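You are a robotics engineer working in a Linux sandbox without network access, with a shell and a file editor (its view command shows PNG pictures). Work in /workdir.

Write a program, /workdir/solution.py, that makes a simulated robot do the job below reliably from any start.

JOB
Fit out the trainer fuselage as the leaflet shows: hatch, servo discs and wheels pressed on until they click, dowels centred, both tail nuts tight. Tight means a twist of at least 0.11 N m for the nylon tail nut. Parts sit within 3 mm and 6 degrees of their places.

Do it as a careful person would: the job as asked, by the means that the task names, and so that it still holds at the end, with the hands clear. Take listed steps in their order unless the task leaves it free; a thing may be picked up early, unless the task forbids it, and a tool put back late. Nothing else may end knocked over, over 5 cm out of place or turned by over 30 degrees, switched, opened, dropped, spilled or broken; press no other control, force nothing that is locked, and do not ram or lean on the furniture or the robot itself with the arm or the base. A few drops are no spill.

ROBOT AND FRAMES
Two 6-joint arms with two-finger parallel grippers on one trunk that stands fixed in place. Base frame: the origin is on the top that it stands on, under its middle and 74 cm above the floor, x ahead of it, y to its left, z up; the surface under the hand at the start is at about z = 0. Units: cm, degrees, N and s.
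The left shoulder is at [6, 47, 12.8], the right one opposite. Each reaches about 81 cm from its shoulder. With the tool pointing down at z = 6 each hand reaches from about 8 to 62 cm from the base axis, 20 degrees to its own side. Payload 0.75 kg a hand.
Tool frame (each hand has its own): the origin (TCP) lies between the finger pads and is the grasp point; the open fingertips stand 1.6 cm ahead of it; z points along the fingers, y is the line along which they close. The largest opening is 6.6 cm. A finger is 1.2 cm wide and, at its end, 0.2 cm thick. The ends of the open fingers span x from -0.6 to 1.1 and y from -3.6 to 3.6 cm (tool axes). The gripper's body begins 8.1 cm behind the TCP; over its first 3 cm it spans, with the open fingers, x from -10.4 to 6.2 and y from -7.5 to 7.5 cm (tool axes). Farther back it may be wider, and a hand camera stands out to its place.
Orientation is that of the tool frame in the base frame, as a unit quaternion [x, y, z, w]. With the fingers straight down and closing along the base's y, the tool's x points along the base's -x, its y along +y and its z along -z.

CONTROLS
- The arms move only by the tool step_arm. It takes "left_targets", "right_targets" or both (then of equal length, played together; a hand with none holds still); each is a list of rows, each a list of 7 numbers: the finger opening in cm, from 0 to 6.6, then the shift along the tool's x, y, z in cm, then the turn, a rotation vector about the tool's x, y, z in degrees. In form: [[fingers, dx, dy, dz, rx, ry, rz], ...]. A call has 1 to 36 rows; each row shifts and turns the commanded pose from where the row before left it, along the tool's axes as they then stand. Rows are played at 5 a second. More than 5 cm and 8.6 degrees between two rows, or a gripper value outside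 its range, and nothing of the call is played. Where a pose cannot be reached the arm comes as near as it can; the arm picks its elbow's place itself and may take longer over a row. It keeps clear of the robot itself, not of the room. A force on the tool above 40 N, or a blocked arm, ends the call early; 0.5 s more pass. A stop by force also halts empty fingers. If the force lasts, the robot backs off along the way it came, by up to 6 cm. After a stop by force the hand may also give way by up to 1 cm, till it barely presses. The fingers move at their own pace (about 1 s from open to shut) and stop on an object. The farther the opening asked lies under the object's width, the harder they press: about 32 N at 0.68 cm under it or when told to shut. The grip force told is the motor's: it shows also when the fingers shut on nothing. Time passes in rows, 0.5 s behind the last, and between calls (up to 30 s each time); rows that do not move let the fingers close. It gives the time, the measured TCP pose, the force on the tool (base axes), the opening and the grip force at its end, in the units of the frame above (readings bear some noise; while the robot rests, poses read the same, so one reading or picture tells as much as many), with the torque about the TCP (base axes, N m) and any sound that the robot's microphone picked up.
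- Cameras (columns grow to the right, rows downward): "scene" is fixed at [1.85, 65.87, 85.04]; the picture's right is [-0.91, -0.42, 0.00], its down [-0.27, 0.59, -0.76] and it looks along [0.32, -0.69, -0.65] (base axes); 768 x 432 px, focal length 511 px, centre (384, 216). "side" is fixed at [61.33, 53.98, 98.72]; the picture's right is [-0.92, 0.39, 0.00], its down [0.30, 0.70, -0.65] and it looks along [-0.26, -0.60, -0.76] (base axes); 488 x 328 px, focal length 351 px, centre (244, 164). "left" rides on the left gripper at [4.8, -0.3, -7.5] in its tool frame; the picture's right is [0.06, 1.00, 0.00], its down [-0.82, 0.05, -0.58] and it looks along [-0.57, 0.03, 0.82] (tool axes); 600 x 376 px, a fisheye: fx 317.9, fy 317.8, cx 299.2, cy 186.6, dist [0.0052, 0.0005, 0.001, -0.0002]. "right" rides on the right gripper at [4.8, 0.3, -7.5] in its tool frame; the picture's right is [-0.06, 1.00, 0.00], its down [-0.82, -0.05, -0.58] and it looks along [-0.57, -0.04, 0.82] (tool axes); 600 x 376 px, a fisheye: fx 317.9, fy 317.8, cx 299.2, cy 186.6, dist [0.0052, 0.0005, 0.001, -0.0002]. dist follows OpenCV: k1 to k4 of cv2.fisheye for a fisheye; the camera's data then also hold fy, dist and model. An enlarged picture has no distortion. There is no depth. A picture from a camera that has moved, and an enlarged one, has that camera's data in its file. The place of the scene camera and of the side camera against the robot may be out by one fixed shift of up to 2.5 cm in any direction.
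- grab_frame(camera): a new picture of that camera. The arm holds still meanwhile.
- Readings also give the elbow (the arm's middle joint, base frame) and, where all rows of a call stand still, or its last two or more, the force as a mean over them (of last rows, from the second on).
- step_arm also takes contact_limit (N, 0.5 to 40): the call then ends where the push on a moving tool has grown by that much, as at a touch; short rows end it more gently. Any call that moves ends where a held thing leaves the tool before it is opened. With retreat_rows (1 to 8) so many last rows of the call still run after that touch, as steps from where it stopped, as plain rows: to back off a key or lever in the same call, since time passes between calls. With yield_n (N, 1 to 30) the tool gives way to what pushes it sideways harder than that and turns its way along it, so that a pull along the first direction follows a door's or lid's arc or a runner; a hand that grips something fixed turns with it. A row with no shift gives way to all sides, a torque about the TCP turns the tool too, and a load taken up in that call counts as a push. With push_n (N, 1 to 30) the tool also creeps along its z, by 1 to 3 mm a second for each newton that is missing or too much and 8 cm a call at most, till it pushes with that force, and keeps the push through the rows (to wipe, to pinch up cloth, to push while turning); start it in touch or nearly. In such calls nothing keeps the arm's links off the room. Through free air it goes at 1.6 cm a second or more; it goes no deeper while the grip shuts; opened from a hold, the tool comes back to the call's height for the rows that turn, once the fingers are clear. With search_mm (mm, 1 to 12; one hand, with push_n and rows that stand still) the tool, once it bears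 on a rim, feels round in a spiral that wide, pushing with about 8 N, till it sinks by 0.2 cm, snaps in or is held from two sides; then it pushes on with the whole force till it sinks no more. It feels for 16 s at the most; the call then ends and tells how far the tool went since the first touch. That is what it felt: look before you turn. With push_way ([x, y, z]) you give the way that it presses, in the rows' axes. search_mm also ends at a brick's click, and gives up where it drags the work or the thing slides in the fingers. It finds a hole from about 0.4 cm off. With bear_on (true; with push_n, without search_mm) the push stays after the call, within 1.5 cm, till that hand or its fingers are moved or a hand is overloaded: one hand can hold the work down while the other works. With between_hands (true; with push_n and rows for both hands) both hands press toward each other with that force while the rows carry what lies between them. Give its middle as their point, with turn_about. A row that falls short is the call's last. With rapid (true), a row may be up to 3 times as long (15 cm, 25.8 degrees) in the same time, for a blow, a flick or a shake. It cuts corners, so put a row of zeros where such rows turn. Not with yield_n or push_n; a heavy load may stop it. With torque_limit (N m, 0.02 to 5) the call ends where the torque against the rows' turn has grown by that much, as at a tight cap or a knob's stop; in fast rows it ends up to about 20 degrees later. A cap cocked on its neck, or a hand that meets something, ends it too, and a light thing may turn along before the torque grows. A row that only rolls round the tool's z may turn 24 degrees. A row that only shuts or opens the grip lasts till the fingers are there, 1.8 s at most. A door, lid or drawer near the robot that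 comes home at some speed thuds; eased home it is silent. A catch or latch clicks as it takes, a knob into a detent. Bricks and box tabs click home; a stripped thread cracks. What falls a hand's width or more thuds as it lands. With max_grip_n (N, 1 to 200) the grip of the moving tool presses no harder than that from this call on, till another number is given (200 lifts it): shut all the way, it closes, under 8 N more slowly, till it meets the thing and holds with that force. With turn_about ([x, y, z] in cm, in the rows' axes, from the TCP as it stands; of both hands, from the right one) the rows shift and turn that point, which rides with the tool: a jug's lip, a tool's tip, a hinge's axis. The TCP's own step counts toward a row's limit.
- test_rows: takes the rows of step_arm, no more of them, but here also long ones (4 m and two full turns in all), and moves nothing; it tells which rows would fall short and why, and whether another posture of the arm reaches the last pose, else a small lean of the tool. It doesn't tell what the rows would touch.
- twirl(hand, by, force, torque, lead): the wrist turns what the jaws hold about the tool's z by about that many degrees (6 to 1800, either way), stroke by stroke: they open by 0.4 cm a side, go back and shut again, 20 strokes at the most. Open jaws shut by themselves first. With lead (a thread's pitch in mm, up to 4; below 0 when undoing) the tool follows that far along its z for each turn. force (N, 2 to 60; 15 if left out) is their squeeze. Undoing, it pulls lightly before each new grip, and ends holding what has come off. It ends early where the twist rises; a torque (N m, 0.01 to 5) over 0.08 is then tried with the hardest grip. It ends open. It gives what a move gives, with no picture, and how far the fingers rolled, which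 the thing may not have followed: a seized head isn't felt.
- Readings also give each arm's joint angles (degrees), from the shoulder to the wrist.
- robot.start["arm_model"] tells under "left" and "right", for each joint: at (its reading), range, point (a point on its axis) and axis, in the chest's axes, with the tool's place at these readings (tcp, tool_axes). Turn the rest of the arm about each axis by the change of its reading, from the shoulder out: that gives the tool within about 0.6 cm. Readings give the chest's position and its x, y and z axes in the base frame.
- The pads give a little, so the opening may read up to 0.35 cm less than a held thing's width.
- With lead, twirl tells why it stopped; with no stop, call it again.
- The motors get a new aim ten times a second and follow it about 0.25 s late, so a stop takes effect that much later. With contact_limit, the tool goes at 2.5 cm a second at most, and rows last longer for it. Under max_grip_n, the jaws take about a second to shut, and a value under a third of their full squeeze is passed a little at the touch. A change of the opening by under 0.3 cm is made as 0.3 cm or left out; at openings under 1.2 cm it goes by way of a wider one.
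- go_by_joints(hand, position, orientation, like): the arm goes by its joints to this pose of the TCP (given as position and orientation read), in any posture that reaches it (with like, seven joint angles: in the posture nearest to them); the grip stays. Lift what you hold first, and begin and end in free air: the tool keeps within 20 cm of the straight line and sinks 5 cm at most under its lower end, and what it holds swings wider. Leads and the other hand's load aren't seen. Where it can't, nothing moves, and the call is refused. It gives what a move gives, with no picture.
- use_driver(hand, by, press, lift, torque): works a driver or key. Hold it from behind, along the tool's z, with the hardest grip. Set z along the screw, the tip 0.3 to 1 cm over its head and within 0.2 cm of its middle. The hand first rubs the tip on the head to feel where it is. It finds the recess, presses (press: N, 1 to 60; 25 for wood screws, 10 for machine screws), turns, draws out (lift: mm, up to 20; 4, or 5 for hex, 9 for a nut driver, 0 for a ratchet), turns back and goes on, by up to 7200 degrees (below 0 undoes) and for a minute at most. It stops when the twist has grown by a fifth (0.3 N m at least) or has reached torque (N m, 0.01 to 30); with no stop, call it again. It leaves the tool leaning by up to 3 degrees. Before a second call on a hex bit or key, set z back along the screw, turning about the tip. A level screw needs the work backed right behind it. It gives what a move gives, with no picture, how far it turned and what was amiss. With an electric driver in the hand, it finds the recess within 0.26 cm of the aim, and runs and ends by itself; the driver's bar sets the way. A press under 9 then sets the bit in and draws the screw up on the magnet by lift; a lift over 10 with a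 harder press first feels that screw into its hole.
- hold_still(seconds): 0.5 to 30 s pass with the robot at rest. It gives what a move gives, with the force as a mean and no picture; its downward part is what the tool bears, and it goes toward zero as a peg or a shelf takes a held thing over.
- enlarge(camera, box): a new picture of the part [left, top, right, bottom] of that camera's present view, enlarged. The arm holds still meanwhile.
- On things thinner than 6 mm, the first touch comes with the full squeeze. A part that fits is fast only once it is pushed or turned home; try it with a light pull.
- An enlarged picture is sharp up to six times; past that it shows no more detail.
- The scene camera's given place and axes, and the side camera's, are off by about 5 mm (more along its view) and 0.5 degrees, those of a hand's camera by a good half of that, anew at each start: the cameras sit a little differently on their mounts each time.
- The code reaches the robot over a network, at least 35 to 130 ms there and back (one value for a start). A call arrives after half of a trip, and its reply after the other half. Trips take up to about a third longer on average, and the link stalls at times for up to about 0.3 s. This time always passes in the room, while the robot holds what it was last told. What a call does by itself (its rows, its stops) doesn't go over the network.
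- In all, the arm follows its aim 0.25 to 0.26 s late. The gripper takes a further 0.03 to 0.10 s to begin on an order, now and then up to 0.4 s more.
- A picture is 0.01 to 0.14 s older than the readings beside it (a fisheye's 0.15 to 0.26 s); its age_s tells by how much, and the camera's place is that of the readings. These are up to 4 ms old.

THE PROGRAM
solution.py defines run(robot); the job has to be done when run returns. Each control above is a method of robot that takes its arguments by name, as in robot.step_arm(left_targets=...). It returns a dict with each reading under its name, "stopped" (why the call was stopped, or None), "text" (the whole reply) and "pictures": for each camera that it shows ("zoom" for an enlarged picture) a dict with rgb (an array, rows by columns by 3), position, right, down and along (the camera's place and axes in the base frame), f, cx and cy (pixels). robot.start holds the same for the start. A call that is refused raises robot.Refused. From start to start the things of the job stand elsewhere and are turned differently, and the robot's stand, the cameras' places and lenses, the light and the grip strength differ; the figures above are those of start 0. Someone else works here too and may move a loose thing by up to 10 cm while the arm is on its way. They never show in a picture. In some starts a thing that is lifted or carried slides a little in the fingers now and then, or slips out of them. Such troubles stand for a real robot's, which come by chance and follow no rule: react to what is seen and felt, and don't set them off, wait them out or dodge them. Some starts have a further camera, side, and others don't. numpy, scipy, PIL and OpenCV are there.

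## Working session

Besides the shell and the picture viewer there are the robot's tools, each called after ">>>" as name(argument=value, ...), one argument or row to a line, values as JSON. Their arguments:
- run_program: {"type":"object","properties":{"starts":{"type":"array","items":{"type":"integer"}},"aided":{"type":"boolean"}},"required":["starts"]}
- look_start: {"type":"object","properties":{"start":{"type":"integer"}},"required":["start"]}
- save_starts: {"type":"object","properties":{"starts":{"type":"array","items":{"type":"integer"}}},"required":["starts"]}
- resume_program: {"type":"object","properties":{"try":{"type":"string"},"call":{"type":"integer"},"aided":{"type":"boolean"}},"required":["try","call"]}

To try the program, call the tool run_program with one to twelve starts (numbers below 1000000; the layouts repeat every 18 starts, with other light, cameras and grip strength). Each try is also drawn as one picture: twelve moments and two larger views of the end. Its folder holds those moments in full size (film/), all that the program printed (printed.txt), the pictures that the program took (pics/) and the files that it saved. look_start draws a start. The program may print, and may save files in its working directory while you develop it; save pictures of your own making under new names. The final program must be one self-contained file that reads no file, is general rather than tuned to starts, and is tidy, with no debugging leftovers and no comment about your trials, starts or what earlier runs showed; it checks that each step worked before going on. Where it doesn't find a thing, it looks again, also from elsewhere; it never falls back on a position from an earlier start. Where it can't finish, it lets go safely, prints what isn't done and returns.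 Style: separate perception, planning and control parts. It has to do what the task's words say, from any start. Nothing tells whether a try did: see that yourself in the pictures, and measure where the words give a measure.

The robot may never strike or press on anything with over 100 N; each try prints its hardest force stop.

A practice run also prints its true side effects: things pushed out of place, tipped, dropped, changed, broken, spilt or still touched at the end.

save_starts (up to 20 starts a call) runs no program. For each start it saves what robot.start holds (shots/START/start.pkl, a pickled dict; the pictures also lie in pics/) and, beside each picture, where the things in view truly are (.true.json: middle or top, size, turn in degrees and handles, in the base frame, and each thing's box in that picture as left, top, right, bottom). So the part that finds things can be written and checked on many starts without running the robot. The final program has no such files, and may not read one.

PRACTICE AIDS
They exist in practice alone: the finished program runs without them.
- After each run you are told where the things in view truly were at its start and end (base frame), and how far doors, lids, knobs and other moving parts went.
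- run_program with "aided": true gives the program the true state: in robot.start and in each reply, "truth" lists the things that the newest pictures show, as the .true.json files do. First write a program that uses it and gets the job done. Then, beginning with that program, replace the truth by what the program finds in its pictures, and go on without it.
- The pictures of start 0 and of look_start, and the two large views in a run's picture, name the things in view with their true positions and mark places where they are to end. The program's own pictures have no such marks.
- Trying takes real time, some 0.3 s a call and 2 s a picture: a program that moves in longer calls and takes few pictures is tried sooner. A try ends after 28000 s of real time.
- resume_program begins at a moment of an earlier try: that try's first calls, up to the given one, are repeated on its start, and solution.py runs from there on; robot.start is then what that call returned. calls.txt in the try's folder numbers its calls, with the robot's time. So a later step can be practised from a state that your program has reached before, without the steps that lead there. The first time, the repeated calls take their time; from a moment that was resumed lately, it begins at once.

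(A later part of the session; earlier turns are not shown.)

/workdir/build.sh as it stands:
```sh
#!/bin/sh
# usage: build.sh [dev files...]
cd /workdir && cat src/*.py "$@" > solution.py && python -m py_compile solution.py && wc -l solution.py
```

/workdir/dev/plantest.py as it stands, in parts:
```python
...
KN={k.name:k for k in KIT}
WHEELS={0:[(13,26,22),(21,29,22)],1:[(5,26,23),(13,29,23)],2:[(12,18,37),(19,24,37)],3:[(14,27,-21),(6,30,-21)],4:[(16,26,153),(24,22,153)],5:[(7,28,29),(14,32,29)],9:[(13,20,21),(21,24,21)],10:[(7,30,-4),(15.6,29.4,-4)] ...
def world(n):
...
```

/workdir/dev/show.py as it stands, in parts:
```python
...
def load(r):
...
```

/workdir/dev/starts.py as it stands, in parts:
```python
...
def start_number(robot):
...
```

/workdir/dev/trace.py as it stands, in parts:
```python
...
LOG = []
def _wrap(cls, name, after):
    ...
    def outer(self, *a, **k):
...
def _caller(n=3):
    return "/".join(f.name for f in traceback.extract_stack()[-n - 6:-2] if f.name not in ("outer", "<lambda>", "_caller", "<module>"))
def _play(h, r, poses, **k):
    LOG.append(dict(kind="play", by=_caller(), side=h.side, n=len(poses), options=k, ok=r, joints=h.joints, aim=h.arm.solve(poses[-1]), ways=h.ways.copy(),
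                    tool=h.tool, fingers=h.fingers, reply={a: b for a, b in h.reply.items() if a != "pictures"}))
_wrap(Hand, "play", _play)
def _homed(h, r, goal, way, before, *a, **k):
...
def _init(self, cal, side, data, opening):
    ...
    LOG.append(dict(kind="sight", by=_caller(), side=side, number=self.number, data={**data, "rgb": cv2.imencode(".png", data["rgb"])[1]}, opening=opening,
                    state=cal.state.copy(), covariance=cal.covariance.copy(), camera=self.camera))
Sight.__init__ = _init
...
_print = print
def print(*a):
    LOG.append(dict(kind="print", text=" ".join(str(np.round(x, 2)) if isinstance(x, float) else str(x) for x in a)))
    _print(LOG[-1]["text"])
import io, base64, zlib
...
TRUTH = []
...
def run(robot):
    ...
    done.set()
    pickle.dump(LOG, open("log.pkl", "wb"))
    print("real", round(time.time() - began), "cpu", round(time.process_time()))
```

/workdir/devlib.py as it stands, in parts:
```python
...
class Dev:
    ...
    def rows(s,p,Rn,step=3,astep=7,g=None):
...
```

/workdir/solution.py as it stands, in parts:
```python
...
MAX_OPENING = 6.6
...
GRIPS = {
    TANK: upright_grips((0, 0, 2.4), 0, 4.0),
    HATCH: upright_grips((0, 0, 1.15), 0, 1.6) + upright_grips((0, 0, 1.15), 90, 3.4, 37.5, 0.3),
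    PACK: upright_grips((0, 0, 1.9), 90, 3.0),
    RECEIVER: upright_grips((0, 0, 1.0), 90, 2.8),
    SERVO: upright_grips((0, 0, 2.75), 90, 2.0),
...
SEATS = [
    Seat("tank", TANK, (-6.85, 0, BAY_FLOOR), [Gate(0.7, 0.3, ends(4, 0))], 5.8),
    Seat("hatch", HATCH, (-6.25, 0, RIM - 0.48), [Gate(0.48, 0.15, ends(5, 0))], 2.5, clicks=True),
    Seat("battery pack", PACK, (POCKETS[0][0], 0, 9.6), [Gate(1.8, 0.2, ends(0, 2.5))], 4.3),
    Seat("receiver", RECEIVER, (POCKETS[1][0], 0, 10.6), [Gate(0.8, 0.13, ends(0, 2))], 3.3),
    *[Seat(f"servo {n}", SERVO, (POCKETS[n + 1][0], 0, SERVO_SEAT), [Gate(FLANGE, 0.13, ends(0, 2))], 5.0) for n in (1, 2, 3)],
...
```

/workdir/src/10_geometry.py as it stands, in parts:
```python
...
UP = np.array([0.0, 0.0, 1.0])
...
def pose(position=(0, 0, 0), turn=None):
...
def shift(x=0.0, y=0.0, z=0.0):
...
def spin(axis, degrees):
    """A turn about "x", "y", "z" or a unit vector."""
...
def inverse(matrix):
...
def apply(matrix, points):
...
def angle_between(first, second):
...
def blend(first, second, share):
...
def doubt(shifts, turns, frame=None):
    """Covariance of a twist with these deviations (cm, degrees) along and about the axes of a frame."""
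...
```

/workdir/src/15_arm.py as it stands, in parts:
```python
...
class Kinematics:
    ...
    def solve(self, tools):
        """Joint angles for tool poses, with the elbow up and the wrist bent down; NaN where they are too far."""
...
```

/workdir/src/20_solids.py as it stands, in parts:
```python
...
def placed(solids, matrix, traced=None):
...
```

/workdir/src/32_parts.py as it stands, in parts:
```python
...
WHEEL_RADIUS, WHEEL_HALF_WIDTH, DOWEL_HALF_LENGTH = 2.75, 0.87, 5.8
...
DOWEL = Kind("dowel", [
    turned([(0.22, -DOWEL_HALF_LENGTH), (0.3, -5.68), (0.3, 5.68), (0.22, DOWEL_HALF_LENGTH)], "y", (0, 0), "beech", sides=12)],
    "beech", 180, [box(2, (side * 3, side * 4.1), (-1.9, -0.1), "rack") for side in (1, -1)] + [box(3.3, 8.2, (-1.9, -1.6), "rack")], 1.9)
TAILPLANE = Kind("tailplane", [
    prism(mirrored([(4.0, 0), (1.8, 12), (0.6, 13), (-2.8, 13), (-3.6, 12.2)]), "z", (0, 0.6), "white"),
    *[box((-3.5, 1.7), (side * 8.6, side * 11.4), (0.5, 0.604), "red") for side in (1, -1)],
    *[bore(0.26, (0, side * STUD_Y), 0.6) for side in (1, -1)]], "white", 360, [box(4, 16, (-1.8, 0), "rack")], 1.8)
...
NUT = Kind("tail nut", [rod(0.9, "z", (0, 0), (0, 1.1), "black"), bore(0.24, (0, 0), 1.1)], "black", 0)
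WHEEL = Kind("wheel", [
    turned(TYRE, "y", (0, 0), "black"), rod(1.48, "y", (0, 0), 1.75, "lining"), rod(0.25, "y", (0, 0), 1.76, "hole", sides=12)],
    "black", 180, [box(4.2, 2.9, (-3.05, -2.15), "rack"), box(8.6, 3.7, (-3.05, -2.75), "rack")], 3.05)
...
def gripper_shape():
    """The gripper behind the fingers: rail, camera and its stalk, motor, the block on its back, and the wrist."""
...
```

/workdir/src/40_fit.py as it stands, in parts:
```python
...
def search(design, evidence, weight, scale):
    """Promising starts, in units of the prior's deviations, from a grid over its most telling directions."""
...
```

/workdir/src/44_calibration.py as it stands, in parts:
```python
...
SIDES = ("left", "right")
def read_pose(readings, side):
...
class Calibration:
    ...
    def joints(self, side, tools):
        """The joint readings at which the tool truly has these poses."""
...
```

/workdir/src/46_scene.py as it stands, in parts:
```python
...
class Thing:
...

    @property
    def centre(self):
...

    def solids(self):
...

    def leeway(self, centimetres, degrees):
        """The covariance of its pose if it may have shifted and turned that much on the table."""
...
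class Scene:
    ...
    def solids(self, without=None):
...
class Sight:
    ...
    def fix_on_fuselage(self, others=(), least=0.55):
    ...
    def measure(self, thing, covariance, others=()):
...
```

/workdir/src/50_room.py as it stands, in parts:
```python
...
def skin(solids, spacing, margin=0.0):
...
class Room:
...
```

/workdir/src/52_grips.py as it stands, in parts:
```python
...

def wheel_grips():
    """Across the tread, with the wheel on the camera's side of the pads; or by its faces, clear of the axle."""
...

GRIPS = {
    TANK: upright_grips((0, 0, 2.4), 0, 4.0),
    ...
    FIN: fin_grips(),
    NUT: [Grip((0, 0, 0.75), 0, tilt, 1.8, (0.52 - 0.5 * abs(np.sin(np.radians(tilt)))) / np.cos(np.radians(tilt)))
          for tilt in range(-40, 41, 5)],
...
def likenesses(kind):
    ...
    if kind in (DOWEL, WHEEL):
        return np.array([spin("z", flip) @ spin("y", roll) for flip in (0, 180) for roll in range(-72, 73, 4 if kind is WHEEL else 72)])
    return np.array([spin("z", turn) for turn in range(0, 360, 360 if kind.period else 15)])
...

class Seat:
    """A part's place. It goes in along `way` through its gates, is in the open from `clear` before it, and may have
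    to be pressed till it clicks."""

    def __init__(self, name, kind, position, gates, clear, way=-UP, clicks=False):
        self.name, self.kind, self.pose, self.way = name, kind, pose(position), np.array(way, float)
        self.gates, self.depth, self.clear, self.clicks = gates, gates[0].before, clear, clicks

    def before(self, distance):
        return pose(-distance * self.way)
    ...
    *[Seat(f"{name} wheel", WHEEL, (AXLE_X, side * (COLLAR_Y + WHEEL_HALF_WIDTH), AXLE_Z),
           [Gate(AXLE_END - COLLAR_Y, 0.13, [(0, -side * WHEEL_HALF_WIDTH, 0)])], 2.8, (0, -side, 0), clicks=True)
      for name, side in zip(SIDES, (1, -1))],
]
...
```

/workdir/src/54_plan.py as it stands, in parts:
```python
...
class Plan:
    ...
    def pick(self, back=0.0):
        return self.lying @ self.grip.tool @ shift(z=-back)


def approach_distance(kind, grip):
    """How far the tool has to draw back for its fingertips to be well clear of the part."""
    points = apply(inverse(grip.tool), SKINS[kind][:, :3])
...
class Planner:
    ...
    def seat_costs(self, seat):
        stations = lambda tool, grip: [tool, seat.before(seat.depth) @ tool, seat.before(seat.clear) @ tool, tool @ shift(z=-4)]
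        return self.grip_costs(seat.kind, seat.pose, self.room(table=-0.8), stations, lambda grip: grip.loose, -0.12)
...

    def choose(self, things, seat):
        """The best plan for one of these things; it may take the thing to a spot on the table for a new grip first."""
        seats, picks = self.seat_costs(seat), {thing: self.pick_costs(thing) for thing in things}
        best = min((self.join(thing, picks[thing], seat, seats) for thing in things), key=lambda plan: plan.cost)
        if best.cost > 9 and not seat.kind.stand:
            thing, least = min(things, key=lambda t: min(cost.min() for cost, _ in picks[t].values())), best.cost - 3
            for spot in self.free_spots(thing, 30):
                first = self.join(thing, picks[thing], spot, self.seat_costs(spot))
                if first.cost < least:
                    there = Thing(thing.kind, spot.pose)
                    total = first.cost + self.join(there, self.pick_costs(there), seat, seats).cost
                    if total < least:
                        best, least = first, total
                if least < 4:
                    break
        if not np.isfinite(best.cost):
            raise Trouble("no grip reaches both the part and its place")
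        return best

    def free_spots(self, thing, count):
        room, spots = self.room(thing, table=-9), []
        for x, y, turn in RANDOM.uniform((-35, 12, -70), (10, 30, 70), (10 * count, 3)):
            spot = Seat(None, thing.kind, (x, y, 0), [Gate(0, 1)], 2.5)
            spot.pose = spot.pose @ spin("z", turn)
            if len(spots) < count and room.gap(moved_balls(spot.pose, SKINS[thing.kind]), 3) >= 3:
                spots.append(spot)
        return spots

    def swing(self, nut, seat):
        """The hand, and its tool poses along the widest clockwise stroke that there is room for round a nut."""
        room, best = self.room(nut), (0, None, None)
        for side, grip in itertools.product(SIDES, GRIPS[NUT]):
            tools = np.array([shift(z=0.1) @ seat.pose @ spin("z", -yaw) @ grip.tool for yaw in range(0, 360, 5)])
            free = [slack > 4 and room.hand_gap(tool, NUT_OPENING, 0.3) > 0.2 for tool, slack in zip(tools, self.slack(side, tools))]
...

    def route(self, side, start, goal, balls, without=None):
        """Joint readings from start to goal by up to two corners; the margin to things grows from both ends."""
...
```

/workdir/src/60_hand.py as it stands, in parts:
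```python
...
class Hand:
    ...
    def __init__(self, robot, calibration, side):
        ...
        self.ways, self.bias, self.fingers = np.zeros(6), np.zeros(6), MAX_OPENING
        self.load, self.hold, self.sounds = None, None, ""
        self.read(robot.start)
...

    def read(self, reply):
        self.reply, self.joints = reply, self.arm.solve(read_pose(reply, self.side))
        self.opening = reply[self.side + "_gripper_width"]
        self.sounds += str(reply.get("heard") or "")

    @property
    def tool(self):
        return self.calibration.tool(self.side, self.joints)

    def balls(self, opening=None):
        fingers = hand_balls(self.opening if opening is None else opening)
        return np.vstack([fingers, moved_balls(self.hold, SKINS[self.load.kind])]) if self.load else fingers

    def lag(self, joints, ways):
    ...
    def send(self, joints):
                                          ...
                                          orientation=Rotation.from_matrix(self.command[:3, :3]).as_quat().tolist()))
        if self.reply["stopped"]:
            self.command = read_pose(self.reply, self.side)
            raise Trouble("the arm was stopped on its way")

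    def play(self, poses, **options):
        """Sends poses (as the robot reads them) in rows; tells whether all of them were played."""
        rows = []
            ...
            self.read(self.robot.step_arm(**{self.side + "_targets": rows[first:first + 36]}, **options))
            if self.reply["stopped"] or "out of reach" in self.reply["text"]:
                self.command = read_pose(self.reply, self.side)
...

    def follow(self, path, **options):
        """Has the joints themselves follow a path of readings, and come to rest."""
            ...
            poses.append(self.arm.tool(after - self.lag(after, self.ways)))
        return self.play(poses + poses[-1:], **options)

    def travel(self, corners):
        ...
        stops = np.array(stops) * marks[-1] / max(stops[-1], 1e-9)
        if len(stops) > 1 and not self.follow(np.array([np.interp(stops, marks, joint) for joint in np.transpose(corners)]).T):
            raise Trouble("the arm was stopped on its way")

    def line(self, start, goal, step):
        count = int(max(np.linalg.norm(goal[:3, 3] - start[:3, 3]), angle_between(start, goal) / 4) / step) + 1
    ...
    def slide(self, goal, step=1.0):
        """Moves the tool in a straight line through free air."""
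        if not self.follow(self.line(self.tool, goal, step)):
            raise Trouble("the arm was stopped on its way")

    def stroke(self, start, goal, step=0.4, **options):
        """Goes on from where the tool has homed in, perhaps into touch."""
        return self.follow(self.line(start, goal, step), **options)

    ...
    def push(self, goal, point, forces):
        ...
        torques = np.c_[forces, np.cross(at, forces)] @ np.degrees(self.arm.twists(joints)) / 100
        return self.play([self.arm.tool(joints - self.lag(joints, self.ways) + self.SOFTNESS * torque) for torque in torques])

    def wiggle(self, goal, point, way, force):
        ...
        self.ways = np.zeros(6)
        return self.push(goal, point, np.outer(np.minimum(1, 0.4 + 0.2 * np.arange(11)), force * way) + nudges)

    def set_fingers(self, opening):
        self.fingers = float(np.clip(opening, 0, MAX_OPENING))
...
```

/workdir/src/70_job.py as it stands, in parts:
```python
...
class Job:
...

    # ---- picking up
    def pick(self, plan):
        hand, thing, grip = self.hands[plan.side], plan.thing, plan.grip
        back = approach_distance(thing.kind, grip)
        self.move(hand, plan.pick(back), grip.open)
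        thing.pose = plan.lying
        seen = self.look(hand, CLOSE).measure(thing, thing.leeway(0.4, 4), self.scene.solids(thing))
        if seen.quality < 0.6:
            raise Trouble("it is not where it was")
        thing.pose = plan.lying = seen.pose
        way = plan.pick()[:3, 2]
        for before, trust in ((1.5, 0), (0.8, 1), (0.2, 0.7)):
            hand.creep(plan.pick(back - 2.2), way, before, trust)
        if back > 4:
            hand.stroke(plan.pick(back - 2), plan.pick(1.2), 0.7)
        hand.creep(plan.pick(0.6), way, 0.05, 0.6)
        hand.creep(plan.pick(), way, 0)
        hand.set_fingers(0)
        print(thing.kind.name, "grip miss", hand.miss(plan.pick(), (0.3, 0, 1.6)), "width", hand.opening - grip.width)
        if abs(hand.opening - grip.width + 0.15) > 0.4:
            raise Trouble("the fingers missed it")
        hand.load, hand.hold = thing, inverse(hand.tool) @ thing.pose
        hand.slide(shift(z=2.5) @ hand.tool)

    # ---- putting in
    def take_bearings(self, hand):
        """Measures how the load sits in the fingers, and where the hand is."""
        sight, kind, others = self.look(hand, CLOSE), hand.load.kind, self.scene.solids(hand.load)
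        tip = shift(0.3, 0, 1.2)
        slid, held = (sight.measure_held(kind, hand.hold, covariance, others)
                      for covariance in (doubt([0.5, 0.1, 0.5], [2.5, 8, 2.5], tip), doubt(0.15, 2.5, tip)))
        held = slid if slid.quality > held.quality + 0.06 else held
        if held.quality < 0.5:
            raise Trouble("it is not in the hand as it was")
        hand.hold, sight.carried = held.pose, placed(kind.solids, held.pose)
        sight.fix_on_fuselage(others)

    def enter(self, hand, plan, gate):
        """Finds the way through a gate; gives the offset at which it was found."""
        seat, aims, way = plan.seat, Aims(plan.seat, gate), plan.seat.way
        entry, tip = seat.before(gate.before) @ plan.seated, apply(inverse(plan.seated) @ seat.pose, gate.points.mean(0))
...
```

```bash
cd /workdir && cat > dev/t1.py <<'E'
exec(open('/workdir/dev/plantest.py').read().split("if __name__")[0])
for n in (0,6,14,9):
    cal,sc,pl=world(n); sc.loose=[t for t in sc.loose if t.kind in(NUT,WHEEL)]; sc.fitted=[Thing(s.kind,s.pose) for s in SEATS[:14]]
    S=pl.seat_costs(SEATS[15]); print(n,'seat',S['right'][0].round(0))
    for t in sc.loose:
        if t.kind is NUT: print(t.pose[:2,3],apply(cal.fuselage,t.pose[:3,3]),pl.pick_costs(t)['right'][0].round(0))
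for n in (0,5):
    cal,sc,pl=world(n); sc.loose=[t for t in sc.loose if t.kind in(WHEEL,)]; sc.fitted=[Thing(s.kind,s.pose) for s in SEATS[:14]]
    S=pl.seat_costs(SEATS[17]); print(n,'seat',S['right'][0].round(0),S['left'][0].round(0))
    for t in sc.loose: print({s:c[0].round(0) for s,c in pl.pick_costs(t).items()})
    room=pl.room(table=-.8); seat=SEATS[17]
    for side,gs,rolls in (('right',GRIPS[WHEEL][-2:],range(-36,-11,4)),) if n==0 else (('left',GRIPS[WHEEL][2:9],range(40,57,4)),):
      for g in gs:
        for flip in (0,180):
          o=[]
          for a in rolls:
            T=seat.pose@spin('y',a)@spin('z',flip)@g.tool; st=[T,seat.before(seat.depth)@T,seat.before(seat.clear)@T,T@shift(z=-4)]
            o.append('%.0f/%.2f'%(pl.slack(side,np.array(st)).min(),min(room.hand_gap(x,g.loose,1) for x in st)))
          print(round(T[1,2],2),round(T[1,0],1),o)
E
OMP_NUM_THREADS=1 python dev/t1.py
```

```text
0 seat [2. 2. 2. 2. 3. 3. 4. 3. 4. 3. 3. 2. 3. 3. 3. 3. 3.]
[-57.4  10.5] [ 33.5 -54.9   0. ] [inf inf inf inf inf inf inf inf inf inf inf inf inf inf inf inf inf]
[-49.6  24.8] [ 19.2 -47.1   0. ] [ 0.  0.  0.  1.  1.  2.  2.  4. inf inf inf inf inf  3.  2.  3.  3.]
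6 seat [3. 2. 2. 2. 2. 2. 4. 3. 4. 5. 2. 2. 2. 2. 2. 3. 4.]
[-49.7  17.2] [ 21.8 -32.2   0. ] [0. 0. 0. 0. 0. 0. 0. 1. 3. 1. 0. 0. 0. 0. 0. 0. 0.]
[-59.7  13.3] [ 25.7 -42.2   0. ] [inf inf inf inf inf inf inf inf inf inf inf inf inf inf inf inf inf]
14 seat [5. 2. 3. 2. 3. 3. 4. 3. 4. 5. 3. 2. 3. 3. 3. 3. 5.]
[-59.4  11.3] [ 32.7 -41.9   0. ] [inf inf inf inf inf inf inf inf inf inf inf inf inf inf inf inf inf]
[-50.5  25.6] [ 18.4 -33.    0. ] [ 0.  0.  0.  0.  0.  0.  2. inf inf inf  3.  1.  0.  0.  0.  0.  1.]
9 seat [4. 3. 3. 2. 3. 3. 4. 3. 4. 7. 4. 3. 3. 4. 4. 4. 5.]
[-48.8  27.1] [ 16.9 -36.3   0. ] [0. 0. 0. 0. 1. 1. 2. 2. 3. 3. 2. 2. 1. 1. 1. 1. 1.]
[-60.2  11.1] [ 32.9 -47.7   0. ] [ 4. inf inf inf inf inf inf inf inf inf inf inf inf inf inf inf  4.]
0 seat [inf inf inf inf inf inf inf inf inf inf inf inf inf] [inf inf inf inf inf inf inf inf inf inf inf inf inf]
{'left': array([0., 0., 0., 0., 0., 0., 0., 0., 0., 0., 0., 0., 0.]), 'right': array([0., 0., 0., 1., 1., 1., 1., 1., 1., 0., 0., 0., 0.])}
{'left': array([0., 0., 0., 0., 0., 0., 0., 0., 0., 0., 0., 0., 0.]), 'right': array([inf, inf, inf, inf, inf, inf, inf, inf, inf, inf, inf,  1.,  1.])}
0.0 0.0 ['18/-2.55', '16/-1.83', '9/-1.44', '-4/-1.21', '-90/-0.67', '-90/-0.16', '-90/-0.16']
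0.0 -0.0 ['19/-3.01', '17/-2.77', '12/-2.37', '2/-1.92', '-90/-1.49', '-90/-1.07', '-90/-0.68']
0.0 -0.0 ['19/-3.01', '17/-2.77', '12/-2.37', '2/-1.92', '-90/-1.49', '-90/-1.07', '-90/-0.68']
-0.0 0.0 ['18/-2.55', '16/-1.83', '9/-1.44', '-4/-1.21', '-90/-0.67', '-90/-0.16', '-90/-0.16']
5 seat [inf inf inf inf inf inf inf inf inf inf inf inf inf] [inf inf inf inf inf inf inf inf inf inf inf inf inf]
{'left': array([0., 0., 0., 0., 0., 0., 0., 0., 0., 0., 0., 0., 0.]), 'right': array([1., 1., 2., 2., 3., 4., 3., 3., 2., 2., 1., 1., 1.])}
{'left': array([0., 0., 0., 0., 0., 0., 0., 0., 0., 0., 0., 0., 0.]), 'right': array([inf, inf, inf, inf, inf, inf, inf, inf, inf, inf, inf,  4.,  4.])}
-0.17 -1.0 ['10/-1.31', '3/-1.66', '-5/-1.68', '-4/-1.64', '3/-1.64']
0.17 1.0 ['-90/1.00', '-90/0.38', '-90/-0.56', '-90/-0.37', '-90/0.10']
-0.12 -1.0 ['10/-1.41', '3/-1.47', '-4/-1.64', '-5/-1.49', '1/-1.77']
0.12 1.0 ['-90/0.62', '-90/0.37', '-90/-0.53', '-5/-0.34', '2/-0.00']
-0.09 -1.0 ['10/-1.06', '4/-1.58', '-3/-1.56', '-4/-1.57', '-1/-1.80']
0.09 1.0 ['-90/0.32', '-90/0.32', '-1/-0.49', '4/-0.31', '5/-0.21']
0.0 -1.0 ['11/-1.26', '5/-1.16', '-1/-1.36', '-5/-1.67', '-5/-1.61']
-0.0 1.0 ['5/-0.40', '9/-0.40', '10/-0.40', '11/-0.64', '12/-0.65']
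0.09 -1.0 ['-8/-1.06', '5/-1.63', '2/-1.34', '-3/-1.80', '-3/-1.78']
-0.09 1.0 ['13/-0.56', '15/-0.62', '16/-0.64', '16/-0.70', '16/-0.70']
0.12 -1.0 ['-90/-1.28', '-8/-1.47', '3/-1.57', '-2/-1.80', '-4/-1.78']
-0.12 1.0 ['15/-0.56', '17/-0.60', '17/-0.79', '18/-0.93', '18/-0.97']
0.17 -1.0 ['-90/-1.21', '-90/-1.23', '-90/-1.46', '-4/-1.79', '-5/-1.66']
-0.17 1.0 ['18/-0.60', '19/-0.68', '19/-1.03', '20/-1.28', '19/-1.37']
```

```bash
cd /workdir && cat > dev/sub.py <<'E'
def sub(p,a,b):
    p='/workdir/src/'+[f for f in __import__('os').listdir('/workdir/src') if f.startswith(str(p))][0]
    s=open(p).read(); assert s.count(a)==1,(p,s.count(a),a); open(p,'w').write(s.replace(a,b))
def between(p,a,b,new):
    p='/workdir/src/'+[f for f in __import__('os').listdir('/workdir/src') if f.startswith(str(p))][0]
    s=open(p).read(); i=s.index(a); j=s.index(b,i) if b else len(s); open(p,'w').write(s[:i]+new+s[j:])
E
python - <<'E'
exec(open('dev/sub.py').read())
between(52,'def wheel_grips','GRIPS = {','''def nut_grip(tilt):
    """The lowest corner of the fingertips stays just above the nut's foot, and passes it the more the tool leans."""
    sine, cosine = np.sin(np.radians(tilt)), np.cos(np.radians(tilt))
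    return Grip((0.5 * sine * abs(sine), 0, 0.75), 0, tilt, 1.8, (0.52 - 0.5 * abs(sine)) / cosine)


''')
between(52,'    NUT: [Grip((0, 0, 0.75)','}\n','''    NUT: [nut_grip(tilt) for tilt in range(-60, 61, 5)],
    WHEEL: [Grip((0, 0, 0), 90, tilt, 2 * WHEEL_RADIUS, 0.8, aside=0.5) for tilt in (-24, -16, *range(-10, 11, 2), 16, 24)],
''')
between(52,'class Seat:','    def before','''class Seat:
    """A part's place. It goes in along `way` through its gates, is in the open from `clear` before it, and may have
    to be pressed till it clicks. Where there is no room for the hand, it is let go `short` of its place and shoved."""

    def __init__(self, name, kind, position, gates, clear, way=-UP, clicks=False, short=0.0):
        self.name, self.kind, self.pose, self.way = name, kind, pose(position), np.array(way, float)
        self.gates, self.depth, self.clear, self.clicks, self.short = gates, gates[0].before, clear, clicks, short

''')
sub(52,'''2.8, (0, -side, 0), clicks=True)
      for name, side in zip(SIDES, (1, -1))],''','''2.7, (0, -side, 0), clicks=True, short=1.1)
      for name, side in (("right", -1), ("left", 1))],''')
sub(52,"4 if kind is WHEEL else 72","3 if kind is WHEEL else 72")
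sub(54,"stations = lambda tool, grip: [tool, seat.before(seat.depth) @ tool, seat.before(seat.clear) @ tool, tool @ shift(z=-4)]",
 "stations = lambda tool, grip: [*(seat.before(before) @ tool for before in (seat.short, seat.depth, seat.clear)),\n                                       seat.before(seat.short) @ tool @ shift(z=-2.5)]")
E
python - <<'E'
exec(open('/workdir/dev/common.py').read())
g=nut_grip(40); print(g.tool[:3,2], apply(g.tool,[[-.14,0,1.6],[.87,0,1.6]])); g=nut_grip(-40); print(g.tool[:3,2], apply(g.tool,[[-.14,0,1.6],[.87,0,1.6]]))
E
sed -i "s/^WHEELS={/WHEELS={6:[(13,18,-12),(21,16,-12)],7:[(12,24,-25),(20,20,-25)],/" dev/plantest.py
OMP_NUM_THREADS=1 python dev/plantest.py 0 1 2 4 5 9 | sed 's/^\(.\{12\}\).*reR[12]0:1/\1/' & OMP_NUM_THREADS=1 python dev/plantest.py 6 7 13 14 10 3 | sed 's/^\(.\{12\}\).*reR[12]0:1/\1/'; wait
```

```text
[ 0.64  0.   -0.77] [[ 0.71  0.    0.83]
 [-0.06  0.    0.19]]
[-0.64  0.   -0.77] [[-0.04  0.    0.27]
 [-0.81  0.    0.92]]
0 (44, 2.5)  taR15:0 fi>L23:6 fiR0:0 leR35:2 riR50:6 right wheel NONE leL18:0 31s/10s
1 (39, 7.5)  taR23:8 fi>L38:3 fiR0:0 leR30:2 NOROUTE riR20:6 riL39:3 leL2:0 23s/10s
2 (39, 17.5) taR21:4 fi>L38:1 fiR0:0 leR5:1 riR25:2 riL33:0 leL2:1 22s/9s
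4 (44, 2.5)  taR15:0 fi>L30:9 fiR0:0 leR25:2 riR50:4 right wheel NONE leL18:0 26s/8s
5 (44, 12.5) taR15:1 fi>L15:0 fiR0:0 leR20:2 riR25:2 riL39:4 leL2:0 26s/10s
9 (44, 12.5) taR18:4 fi>L8:5 fiR0:0 leR25:2 NOROUTE riR40:8 riL39:4 leL4:0 26s/10s
6 (39, 17.5) taR18:6 fi>L38:2 fiR0:0 leR25:2 ri>R55:5 riR25:2 riL33:0 leL10:0 59s/11s
7 (39, 12.5) taR15:2 fi>L52:3 fiR8:0 leR20:2 riR40:3 riL36:1 leL8:0 22s/8s
13 (39, 17.5 taR15:6 fi>L0:0 fiR23:0 leR25:2 riR40:2 riL33:0 leL10:0 24s/10s
14 (44, 17.5 taR0:0 fi>L22:0 fiR0:0 leR20:2 ri>R55:6 riR25:2 riL36:2 leL6:0 62s/9s
10 (44, 12.5 taR15:1 fi>L15:0 fiR0:0 leR20:2 riR25:4 riL39:4 leL2:0 23s/10s
3 (39, 17.5) taR16:2 fi>L0:0 fiR8:0 leR5:2 riR25:3 riL33:0 leL10:0 16s/7s
```

```bash
cd /workdir && cat > dev/why.py <<'E'
def why(room,T,opening):
    best=(9,)
    for name,balls in [('finger',hand_balls(opening))]+[(n,skin([s],.8,0)) for n,s in zip(('rail','cam','motor','block','wrist'),gripper_shape())]:
        b=moved_balls(T,balls)
        for i,s in enumerate(room.solids):
            if np.linalg.norm(s.centre-T[:3,3])<s.radius+28:
                g=Room([s]).gap(b,best[0])
                if g<best[0]: best=(g,name,s.colour,s.centre.round(0))
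    return best
E
cat > dev/t1.py <<'E'
exec(open('/workdir/dev/plantest.py').read().split("if __name__")[0]); exec(open('/workdir/dev/why.py').read())
cal,sc,pl=world(0); sc.loose=[]; sc.fitted=[Thing(s.kind,s.pose) for s in SEATS[:14]]; room=pl.room(); seat=SEATS[16]
for side,rolls in (('right',(-9,-12,-15,-18,-21)),('left',(48,52,56))):
  for tilt in (4,8,12,16):
    for a in rolls:
        T=seat.pose@spin('y',a)@spin('z',180)@Grip((0,0,0),90,tilt,5.5,.8,aside=.5).tool
        st=[seat.before(b)@T for b in (1.1,2.5)]; q=cal.joints(side,st[1])
        if np.isfinite(q).all(): print(side,tilt,a,T[1,[0,2]],'slack %.0f'%pl.slack(side,np.array(st)).min(),*[f'{w[0]:.2f} {w[1]} {w[2]} {w[3]}' for w in [why(room,x,6) for x in st]])
E
OMP_NUM_THREADS=1 python dev/t1.py
```

```text
right 4 -18 [ 1.   -0.07] slack -10 -0.77 block white [-37. -22.  19.] -1.33 finger white [-37. -22.  19.]
right 4 -21 [ 1.   -0.07] slack 5 -1.49 block white [-37. -22.  19.] -1.51 finger white [-37. -22.  19.]
right 8 -15 [ 0.99 -0.14] slack 3 -0.30 finger white [-37. -22.  19.] -0.71 finger white [-37. -22.  19.]
right 8 -18 [ 0.99 -0.14] slack 11 -0.99 block white [-37. -22.  19.] -0.99 block white [-37. -22.  19.]
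right 8 -21 [ 0.99 -0.14] slack 15 -1.74 block white [-37. -22.  19.] -1.74 block white [-37. -22.  19.]
right 12 -9 [ 0.98 -0.21] slack 0 -0.24 cam ply [-12.   0.  10.] -0.12 finger white [-37. -22.  19.]
right 12 -12 [ 0.98 -0.21] slack 9 -0.21 cam ply [-6.  0. 13.] -0.39 finger white [-37. -22.  19.]
right 12 -15 [ 0.98 -0.21] slack 15 -0.37 block white [-37. -22.  19.] -0.64 finger white [-37. -22.  19.]
right 12 -18 [ 0.98 -0.21] slack 17 -1.18 block white [-37. -22.  19.] -1.18 block white [-37. -22.  19.]
right 12 -21 [ 0.98 -0.21] slack 19 -1.78 block white [-37. -22.  19.] -1.96 block white [-37. -22.  19.]
right 16 -9 [ 0.96 -0.28] slack 13 -0.25 cam ply [-12.   0.  10.] -0.20 cam ply [-20.  -4.  10.]
right 16 -12 [ 0.96 -0.28] slack 17 -0.20 cam ply [-12.   0.  10.] -0.41 finger white [-37. -22.  19.]
right 16 -15 [ 0.96 -0.28] slack 19 -0.37 block white [-37. -22.  19.] -0.67 finger white [-37. -22.  19.]
right 16 -18 [ 0.96 -0.28] slack 21 -0.97 block white [-37. -22.  19.] -1.34 block white [-37. -22.  19.]
right 16 -21 [ 0.96 -0.28] slack 22 -1.25 block white [-37. -22.  19.] -1.96 block white [-37. -22.  19.]
left 8 56 [ 0.99 -0.14] slack -3 -0.24 wrist black [ 6.  0. 10.] -0.24 wrist black [ 6.  0. 10.]
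left 12 52 [ 0.98 -0.21] slack 3 -0.34 wrist black [ 6.  0. 10.] -0.34 wrist black [ 6.  0. 10.]
left 12 56 [ 0.98 -0.21] slack 5 -0.45 cam ply [-6.  0.  7.] -0.27 cam brown [-4. -5.  5.]
left 16 48 [ 0.96 -0.28] slack 5 -0.60 cam ply [-6.  0.  7.] -0.47 cam brown [-4. -5.  5.]
left 16 52 [ 0.96 -0.28] slack 8 -0.61 cam ply [-6.  0.  7.] -0.47 cam brown [-4. -5.  5.]
left 16 56 [ 0.96 -0.28] slack 9 -0.94 cam ply [-6.  0.  7.] -0.47 cam brown [-4. -5.  5.]
```

```bash
cd /workdir && python - <<'E'
exec(open('dev/sub.py').read())
# ---- hand
between(60,'    def read(self','    @property','''    def read(self, reply):
        self.reply, self.joints = reply, self.arm.solve(read_pose(reply, self.side))
        self.opening = reply[self.side + "_gripper_width"]
        self.sounds += str(reply.get("heard") or "")
        if reply.get("stopped"):
            self.command = read_pose(reply, self.side)
        if self.load and self.opening < self.span - min(0.8, 0.6 * self.span):
            self.load.pose, self.load = self.tool @ self.hold, None
            raise Trouble("it slipped out of the fingers")
        if reply.get("stopped"):
            raise Trouble(reply["stopped"])

''')
sub(60,'self.load, self.hold, self.sounds = None, None, ""','self.load, self.hold, self.span, self.sounds = None, None, 0.0, ""')
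sub(60,'''        if self.reply["stopped"]:
            self.command = read_pose(self.reply, self.side)
            raise Trouble("the arm was stopped on its way")

    def play''','''
    def play''')
sub(60,'in rows; tells whether all of them were played."""','in rows."""')
between(60,'            if self.reply["stopped"] or "out of reach"','    def follow','''            if "out of reach" in self.reply["text"]:
                self.command = read_pose(self.reply, self.side)
                raise Trouble("out of reach")

''')
sub(60,'return self.play(poses + poses[-1:], **options)','self.play(poses + poses[-1:], **options)')
between(60,'        if len(stops) > 1 and not','    def line','''        self.follow(np.array([np.interp(stops, marks, joint) for joint in np.transpose(corners)]).T)

''')
between(60,'        if not self.follow(self.line(self.tool','    def stroke','''        self.follow(self.line(self.tool, goal, step))

''')
sub(60,'return self.follow(self.line(start, goal, step), **options)','self.follow(self.line(start, goal, step), **options)')
sub(60,'return self.play([self.arm.tool(joints - self.lag','self.play([self.arm.tool(joints - self.lag')
sub(60,'return self.push(goal','self.push(goal')
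between(60,'    def set_fingers',None,'''    def set_fingers(self, opening, **options):
        self.fingers = float(np.clip(opening, 0, MAX_OPENING))
        self.play([self.command], **options)

    def twist(self):
        """The torque that the wrist's roll bears against a clockwise turn."""
        return -np.dot(self.reply[self.side + "_moment"], read_pose(self.reply, self.side)[:3, 2])

    def clicked(self):
        return "snap" in self.sounds or "click" in self.sounds
''')
# ---- planner
between(54,'    def choose(','    def free_spots','''    def choose(self, things, seat):
        """The best plan for one of these things; it may take the thing to a spot on the table for a new grip first."""
        seats, picks = self.seat_costs(seat), {thing: self.pick_costs(thing) for thing in things}
        best = min((self.join(thing, picks[thing], seat, seats) for thing in things), key=lambda plan: plan.cost)
        if best.cost > 9 and not seat.kind.stand:
            thing = min(things, key=lambda t: min(cost.min() for cost, _ in picks[t].values()))
            best = self.relay(thing, seat, best.cost - 3) or best
        if not np.isfinite(best.cost):
            raise Trouble("no grip reaches both the part and its place")
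        return best

    def relay(self, thing, seat, least=np.inf):
        """A plan to move a thing to a spot from which it is easily taken to its seat."""
        picks, seats, best = self.pick_costs(thing), self.seat_costs(seat), None
        enough = 2.5 + sum(min(cost.min() for cost, _ in costs.values()) for costs in (picks, seats))
        for spot in self.free_spots(thing, 30):
            first = self.join(thing, picks, spot, self.seat_costs(spot))
            if first.cost < least:
                there = Thing(thing.kind, spot.pose)
                total = first.cost + self.join(there, self.pick_costs(there), seat, seats).cost
                if total < least:
                    best, least = first, total
            if least < enough:
                break
        return best

    def covered(self, seat):
        """The loose things that will be hard to get at once a seat above them is filled."""
        roof = Room(placed(seat.kind.solids, shift(z=-seat.pose[2, 3]) @ seat.pose))
        return [thing for thing in self.scene.loose
                if thing.kind is not seat.kind and roof.gap(moved_balls(thing.pose, SKINS[thing.kind]), 6) < 6]

''')
sub(54,'spot = Seat(None, thing.kind, (x, y, 0), [Gate(0, 1)], 2.5)','spot = Seat("spot", thing.kind, (x, y, 0), [Gate(0, 0.4)], 2.5)')
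sub(52,'''clicks=True, short=1.1)
      for name, side in (("right", -1), ("left", 1))],''','''clicks=True, short=short)
      for name, side, short in (("right", -1, 1.1), ("left", 1, 0))],''')
# ---- job
between(70,'    # ---- picking up',None,'''    # ---- picking up
    def pick(self, plan):
        hand, thing, grip = self.hands[plan.side], plan.thing, plan.grip
        back = approach_distance(thing.kind, grip)
        self.move(hand, plan.pick(back), grip.open)
        thing.pose = plan.lying
        seen = self.look(hand, CLOSE).measure(thing, thing.leeway(0.4, 4), self.scene.solids(thing))
        if seen.quality < 0.6:
            raise Trouble("it is not where it was")
        thing.pose = plan.lying = seen.pose
        way = plan.pick()[:3, 2]
        for before, trust in ((1.5, 0), (0.8, 1), (0.2, 0.7)):
            hand.creep(plan.pick(back - 2.2), way, before, trust)
        if back > 4:
            hand.stroke(plan.pick(back - 2), plan.pick(1.2), 0.7)
        hand.creep(plan.pick(0.6), way, 0.05, 0.6)
        hand.creep(plan.pick(), way, 0)
        hand.set_fingers(0)
        print(thing.kind.name, "grip miss", hand.miss(plan.pick(), (0.3, 0, 1.6)), "width", hand.opening - grip.width)
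        if abs(hand.opening - grip.width + 0.15) > 0.4 or hand.opening < 0.15:
            raise Trouble("the fingers missed it")
        hand.load, hand.hold, hand.span = thing, inverse(hand.tool) @ thing.pose, hand.opening
        hand.slide(self.planner.lift(hand.side, hand.tool, hand.balls(), thing))
        self.check_hold(hand)

    def check_hold(self, hand):
        """Measures how the load sits in the fingers; gives the picture."""
        sight, kind, others = self.look(hand, CLOSE), hand.load.kind, self.scene.solids(hand.load)
        tip = shift(0.3, 0, 1.2)
        held = sight.measure_held(kind, hand.hold, doubt(0.15, 2.5, tip), others)
        if held.quality < 0.85:
            slid = sight.measure_held(kind, hand.hold, doubt([0.5, 0.1, 0.5], [2.5, 8, 2.5], tip), others)
            held = slid if slid.quality > held.quality + 0.06 else held
        if held.quality < 0.5:
            raise Trouble("it is not in the hand as it was")
        hand.hold, sight.carried = held.pose, placed(kind.solids, held.pose)
        return sight

    # ---- putting in
    def take_bearings(self, hand):
        self.check_hold(hand).fix_on_fuselage(self.scene.solids(hand.load))

    def enter(self, hand, plan, gate):
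        """Finds the way through a gate; gives the offset at which it was found."""
        seat, aims, way = plan.seat, Aims(plan.seat, gate), plan.seat.way
        entry, points = seat.before(gate.before) @ plan.seated, apply(inverse(plan.seated) @ seat.pose, gate.points)
        tool = lambda: offset @ entry @ inverse(hand.hold)
        tip = lambda: apply(hand.hold, points.mean(0))
        misses = lambda: hand.miss(tool(), apply(hand.hold, points))
        for attempt in range(8):
            offset, hand.sounds = aims.best(), ""
            for _ in range(3):
                for before, trust in ((1.6, 0), (1.1, 1), (0.65, 0.7)):
                    hand.creep(tool(), way, before, trust)
                self.take_bearings(hand)
                hand.creep(tool(), way, 0.25)
                if np.linalg.norm(np.cross(misses().mean(0), way)) < 0.8 * gate.capture:
                    break
            hand.creep(tool(), way, -0.15)
            tried = hand.tool @ hand.hold @ inverse(entry)
            print(seat.name, "try", attempt, "miss", misses().mean(0))
            if gate.before < 0.6:
                if not seat.clicks or self.press(hand, seat.before(-gate.before) @ tool(), tip(), way):
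                    return offset
            else:
                hand.creep(tool(), way, -0.55)
                for last in (False, True):
                    if min(misses() @ way) > 0.3:
                        self.take_bearings(hand)
                    if min(misses() @ way) > 0.3:
                        return offset
                    if not last:
                        hand.wiggle(seat.before(-misses().mean(0) @ way) @ tool(), tip(), way, 7)
                        hand.creep(tool(), way, -0.7)
                        print("wiggled", misses().mean(0))
            aims.rule_out(tried)
        raise Trouble("it does not go in")

    @staticmethod
    def press(hand, goal, point, way):
        """Pushes harder and harder till a click is heard, and lets up again."""
        for force in (10, 18, 26):
            if not hand.clicked():
                hand.wiggle(goal, point, way, force)
                print("press", force, hand.miss(goal, point), hand.sounds)
        hand.push(goal, point, np.outer([6, 0, 0], way))
        return hand.clicked()

    def insert(self, hand, plan):
        seat, offset = plan.seat, np.eye(4)
        tool = lambda before: offset @ seat.before(before) @ plan.seated @ inverse(hand.hold)
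        short = lambda: -hand.miss(tool(0), hand.hold[:3, 3]) @ seat.way
        self.move(hand, tool(seat.clear))
        self.take_bearings(hand)
        for gate, onward in zip(seat.gates, [gate.before + 1.8 for gate in seat.gates[1:]] + [seat.short]):
            offset = self.enter(hand, plan, gate)
            for _ in range(8):
                now = short()
                if now < onward + 0.15 or gate.before < 0.6:
                    break
                goal = max(now - 1.5, onward - 0.05)
                hand.stroke(tool(now), tool(goal))
                if short() > goal + 0.3:
                    hand.wiggle(tool(short()), hand.hold[:3, 3], seat.way, 7)
                    print("stuck", now, goal, short())
                if short() > now - 0.1:
                    break
        if seat.kind is DOWEL:
            for _ in range(4):
                self.take_bearings(hand)
                if abs(short()) < 0.08:
                    break
                hand.creep(tool(-0.5 * short()), np.sign(short()) * seat.way, 0)
        print(seat.name, "short", short(), hand.sounds)
        if seat.clicks and seat.depth > 1 and not seat.short:
            self.press(hand, tool(0), hand.hold[:3, 3], seat.way)
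        self.let_go(hand, plan)

    def let_go(self, hand, plan):
        thing, seat = hand.load, plan.seat
        thing.pose, hand.load = hand.tool @ hand.hold, None
        hand.set_fingers(plan.grip.loose)
        if seat.kind is WHEEL and seat.clicks and not hand.clicked():
            self.shove(hand, plan)
        self.back_off(hand, approach_distance(seat.kind, plan.grip))

    def shove(self, hand, plan):
        """Pushes a wheel home along its axle with the edges of the half open fingers."""
        seat, wheel, fingers = plan.seat, Room(placed(WHEEL.solids, plan.seated)), hand_balls(4.5)
        edge = next(d for d in np.arange(0.8, 4, 0.05) if wheel.gap(moved_balls(seat.before(d) @ plan.put(), fingers), 1) > 0)
        tool = lambda before: seat.before(edge + before) @ plan.put()
        short = (seat.pose[:3, 3] - plan.thing.pose[:3, 3]) @ seat.way
        hand.slide(tool(short + 0.3), 0.4)
        hand.set_fingers(4.5)
        hand.stroke(tool(short + 0.3), tool(0.1), 0.25)
        print("shoved", edge, short, hand.miss(tool(0), (0.3, 0, 0.8)), hand.sounds)
        self.press(hand, tool(0), (0.5, 0, 0.8), seat.way)
        plan.thing.pose = plan.seated
        hand.slide(tool(0.9), 0.4)

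    def back_off(self, hand, distance):
        hand.slide(self.planner.withdrawal(hand.side, hand.tool, hand.balls(), distance))

    def inspect(self, hand, plan):
        """Whether the part that was just let go is seen to sit in its place."""
        thing, seat, sight = plan.thing, plan.seat, self.look(hand, CLOSE)
        sight.fix_on_fuselage(self.scene.solids())
        seen = sight.measure(thing, doubt(0.2, 2.5, pose(thing.centre)), self.scene.solids(thing))
        off = apply(seen.pose, seat.kind.centre) - apply(plan.seated, seat.kind.centre)
        print(seat.name, "seen", seen.quality, off, angle_between(seen.pose, plan.seated))
        if seen.quality < 0.45:
            raise Trouble("it is not where it was put")
        thing.pose = seen.pose
        return np.linalg.norm(off) < 0.3 and (hand.clicked() or not seat.clicks)

    # ---- tightening
    def tighten(self, nut, seat):
        side, tools = self.planner.swing(nut, seat)
        hand, twists = self.hands[side], []
        self.move(hand, tools[0] @ shift(z=-3), NUT_OPENING)
        self.look(hand, CLOSE).fix_on_fuselage(self.scene.solids())
        for before, trust in ((1.5, 0), (0.8, 1), (0.2, 0.7), (0, 0.5)):
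            hand.creep(tools[0], tools[0][:3, 2], before, trust)
        path = self.calibration.joints(side, tools)
        pieces = np.array_split(np.arange(1, len(path)), (len(path) + 4) // 6)
        print(seat.name, "swing", len(path), tools[0][:3, 2], tools[-1][:3, 2])
        for stroke in range(3200 // (5 * len(path) - 15)):
            miss = hand.miss(tools[0], (0.3, 0, 1.2)) @ tools[0][:3, :3]
            hand.set_fingers(0)
            for piece in pieces:
                hand.follow(path[piece[0] - 1:piece[-1] + 1])
                twists.append(hand.twist())
                if len(twists) > 5 and twists[-1] > np.median(twists) + 0.2:
                    break
            LOG.append(dict(kind="print", text=f"{stroke} {miss} {np.array(twists[-len(pieces):])} {hand.opening} {hand.sounds}"))
            hand.set_fingers(NUT_OPENING)
            hand.follow(path[piece[-1]::-1])
            hand.bias = np.clip(hand.bias + 0.6 * (hand.joints - path[0]), -1.5, 1.5)
            if len(twists) > 5 and min(twists[-3:]) > np.median(twists) + 0.2:
                break
        print(seat.name, "strokes", stroke, np.median(twists), np.array(twists[-6:]), hand.sounds)
        self.back_off(hand, 3)
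        sight = self.look(hand, CLOSE)
        sight.fix_on_fuselage(self.scene.solids())
        seen = sight.measure(nut, doubt(0.2, 1, pose(nut.centre)), self.scene.solids(nut))
        print(seat.name, "seen", seen.quality, seen.pose[:3, 3] - seat.pose[:3, 3])

    # ---- the steps
    def carry_out(self, plan):
        hand = self.hands[plan.side]
        self.pick(plan)
        self.insert(hand, plan)
        return self.inspect(hand, plan)

    def recover(self, thing):
        for hand in self.hands.values():
            if hand.load or hand.fingers == 0:
                hand.load = None
                hand.set_fingers(hand.opening + 1.3)
                self.back_off(hand, 4)
        self.find_again(thing)

    def fit_part(self, seat):
        for attempt in range(5):
            things = [thing for thing in self.scene.loose if thing.kind is seat.kind]
            covered = [thing for thing in self.planner.covered(seat) if thing.kind is NUT] if seat.kind is TAILPLANE else []
            if not things:
                raise Trouble("it was not found")
            plan = covered and self.planner.relay(covered[0], SEATS[15]) or self.planner.choose(things, seat)
            try:
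                if (self.carry_out(plan) or seat.kind is NUT) and plan.seat is seat:
                    self.scene.loose.remove(plan.thing)
                    self.scene.fitted.append(plan.thing)
                    if seat.kind is NUT:
                        self.tighten(plan.thing, seat)
                    return
                if plan.seat is seat:
                    print(seat.name, "NOT SEATED")
                    self.scene.loose.remove(plan.thing)
                    self.scene.fitted.append(plan.thing)
                    return
            except Trouble as trouble:
                print(seat.name, "TROUBLE", trouble)
                self.recover(plan.thing)


def run(robot):
    job = Job(robot)
    job.survey()
    for seat in SEATS:
        try:
            job.fit_part(seat)
        except Trouble as trouble:
            print(seat.name, "FAILED", trouble)
''')
sub(54,'''        return self.lying @ self.grip.tool @ shift(z=-back)
''','''        return self.lying @ self.grip.tool @ shift(z=-back)

    def put(self):
        return self.seated @ self.grip.tool
''')
sub(54,'''    def route(self''','''    def freest(self, side, start, moves, balls, without=None):
        """The first of these straight moves that takes the hand no nearer to things, or else the best of them."""
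        room, ranks = self.room(without), []
        now = min(self.gap(room, side, self.calibration.joints(side, start), balls, 1) - 0.1, 0.6)
        for goal in moves:
            path = self.calibration.joints(side, np.array([blend(start, goal, share) for share in (0.3, 0.6, 1)]))
            if self.calibration.arms[side].slack(path).min() > -4:
                ranks.append((min(self.gap(room, side, joints, balls, now) for joints in path), goal))
                if ranks[-1][0] >= now:
                    return goal
        return max(ranks, key=lambda rank: rank[0], default=(0, start))[1]

    def lift(self, side, tool, balls, thing):
        return self.freest(side, tool, [shift(z=height) @ tool for height in (3.5, 2.5, 1.5)], balls, thing)

    def withdrawal(self, side, tool, balls, distance):
        moves = [move for share in (1, 0.6, 0.3) for move in (tool @ shift(z=-share * distance), shift(z=share * distance) @ tool)]
        return self.freest(side, tool, moves, balls)

    def route(self''')
E
cat > dev/x1.py <<'E'
TIME_LIMIT = 1500
def experiment(robot):
    n = start_number(robot)
    job = Job(robot); job.survey()
    for i in {6: (12, 13, 14), 5: (16, 17, 12, 13, 15), 7: (16, 17, 12, 13), 4: (12, 13, 17)}[n]:
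        try: job.fit_part(SEATS[i])
        except Trouble as e: print("FAILED", e)
E
python - <<'E'
p='/workdir/dev/trace.py'; s=open(p).read()
s=s.replace('''def _play(h, r, poses, **k):
    LOG.append(dict(kind="play", by=_caller(), side=h.side, n=len(poses), options=k, ok=r, joints=h.joints, aim=h.arm.solve(poses[-1]), ways=h.ways.copy(),
                    tool=h.tool, fingers=h.fingers, reply={a: b for a, b in h.reply.items() if a != "pictures"}))
_wrap(Hand, "play", _play)''','''_hand_play = Hand.play
def _play(h, poses, **k):
    try: _hand_play(h, poses, **k)
    finally:
        LOG.append(dict(kind="play", by=_caller(), side=h.side, n=len(poses), options=k, joints=h.joints, aim=h.arm.solve(poses[-1] if poses else h.command), ways=h.ways.copy(),
                    tool=h.tool, fingers=h.fingers, reply={a: b for a, b in h.reply.items() if a != "pictures"}))
Hand.play = _play''')
s=s.replace('''state=cal.state.copy(), covariance=cal.covariance.copy(), camera=self.camera))''','''state=cal.state.copy(), covariance=cal.covariance.copy(), camera=self.camera, truth=list(TRUTH)))''')
s=s.replace('''def print(*a):
    LOG.append(dict(kind="print", text=" ".join(str(np.round(x, 2)) if isinstance(x, float) else str(x) for x in a)))
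    _print(LOG[-1]["text"])''','''def print(*a):
    LOG.append(dict(kind="print", text=" ".join(str(np.round(x, 2)) if isinstance(x, float) else str(x) for x in a)))
    if any(w in LOG[-1]["text"] for w in ("TROUBLE", "FAILED", "NOT ", "Traceback", "Error", "real", "strokes", "done", "Done")): _print(LOG[-1]["text"][:900])''')
s=s.replace('''    pickle.dump(LOG, open("log.pkl", "wb"))
    print("real", round(time.time() - began), "cpu", round(time.process_time()))''','''    print("real", round(time.time() - began), "cpu", round(time.process_time()))
    pickle.dump(LOG, open("log.pkl", "wb"))''')
open(p,'w').write(s)
E
cat > dev/pr.py <<'E'
import sys,glob,pickle,re
for d in sorted(glob.glob(f'/workdir/runs/{sys.argv[1]}*')):
    try: L=pickle.load(open(d+'/log.pkl','rb'))
    except Exception as e: print(d,e); continue
    print('=====',d.split('/')[-1]); n=-1; t=0
    for i,l in enumerate(L):
        if l['kind']=='sight': n+=1
        if l['kind']=='play': t=l['reply']['t']
        if l['kind']=='print' and re.search(sys.argv[2] if len(sys.argv)>2 else '',l['text']): print(f'{i} s{n} t{t:.0f}',re.sub(r' +',' ',l['text'])[:220])
E
./build.sh dev/trace.py dev/starts.py dev/x1.py
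```

```text
1994 solution.py
```

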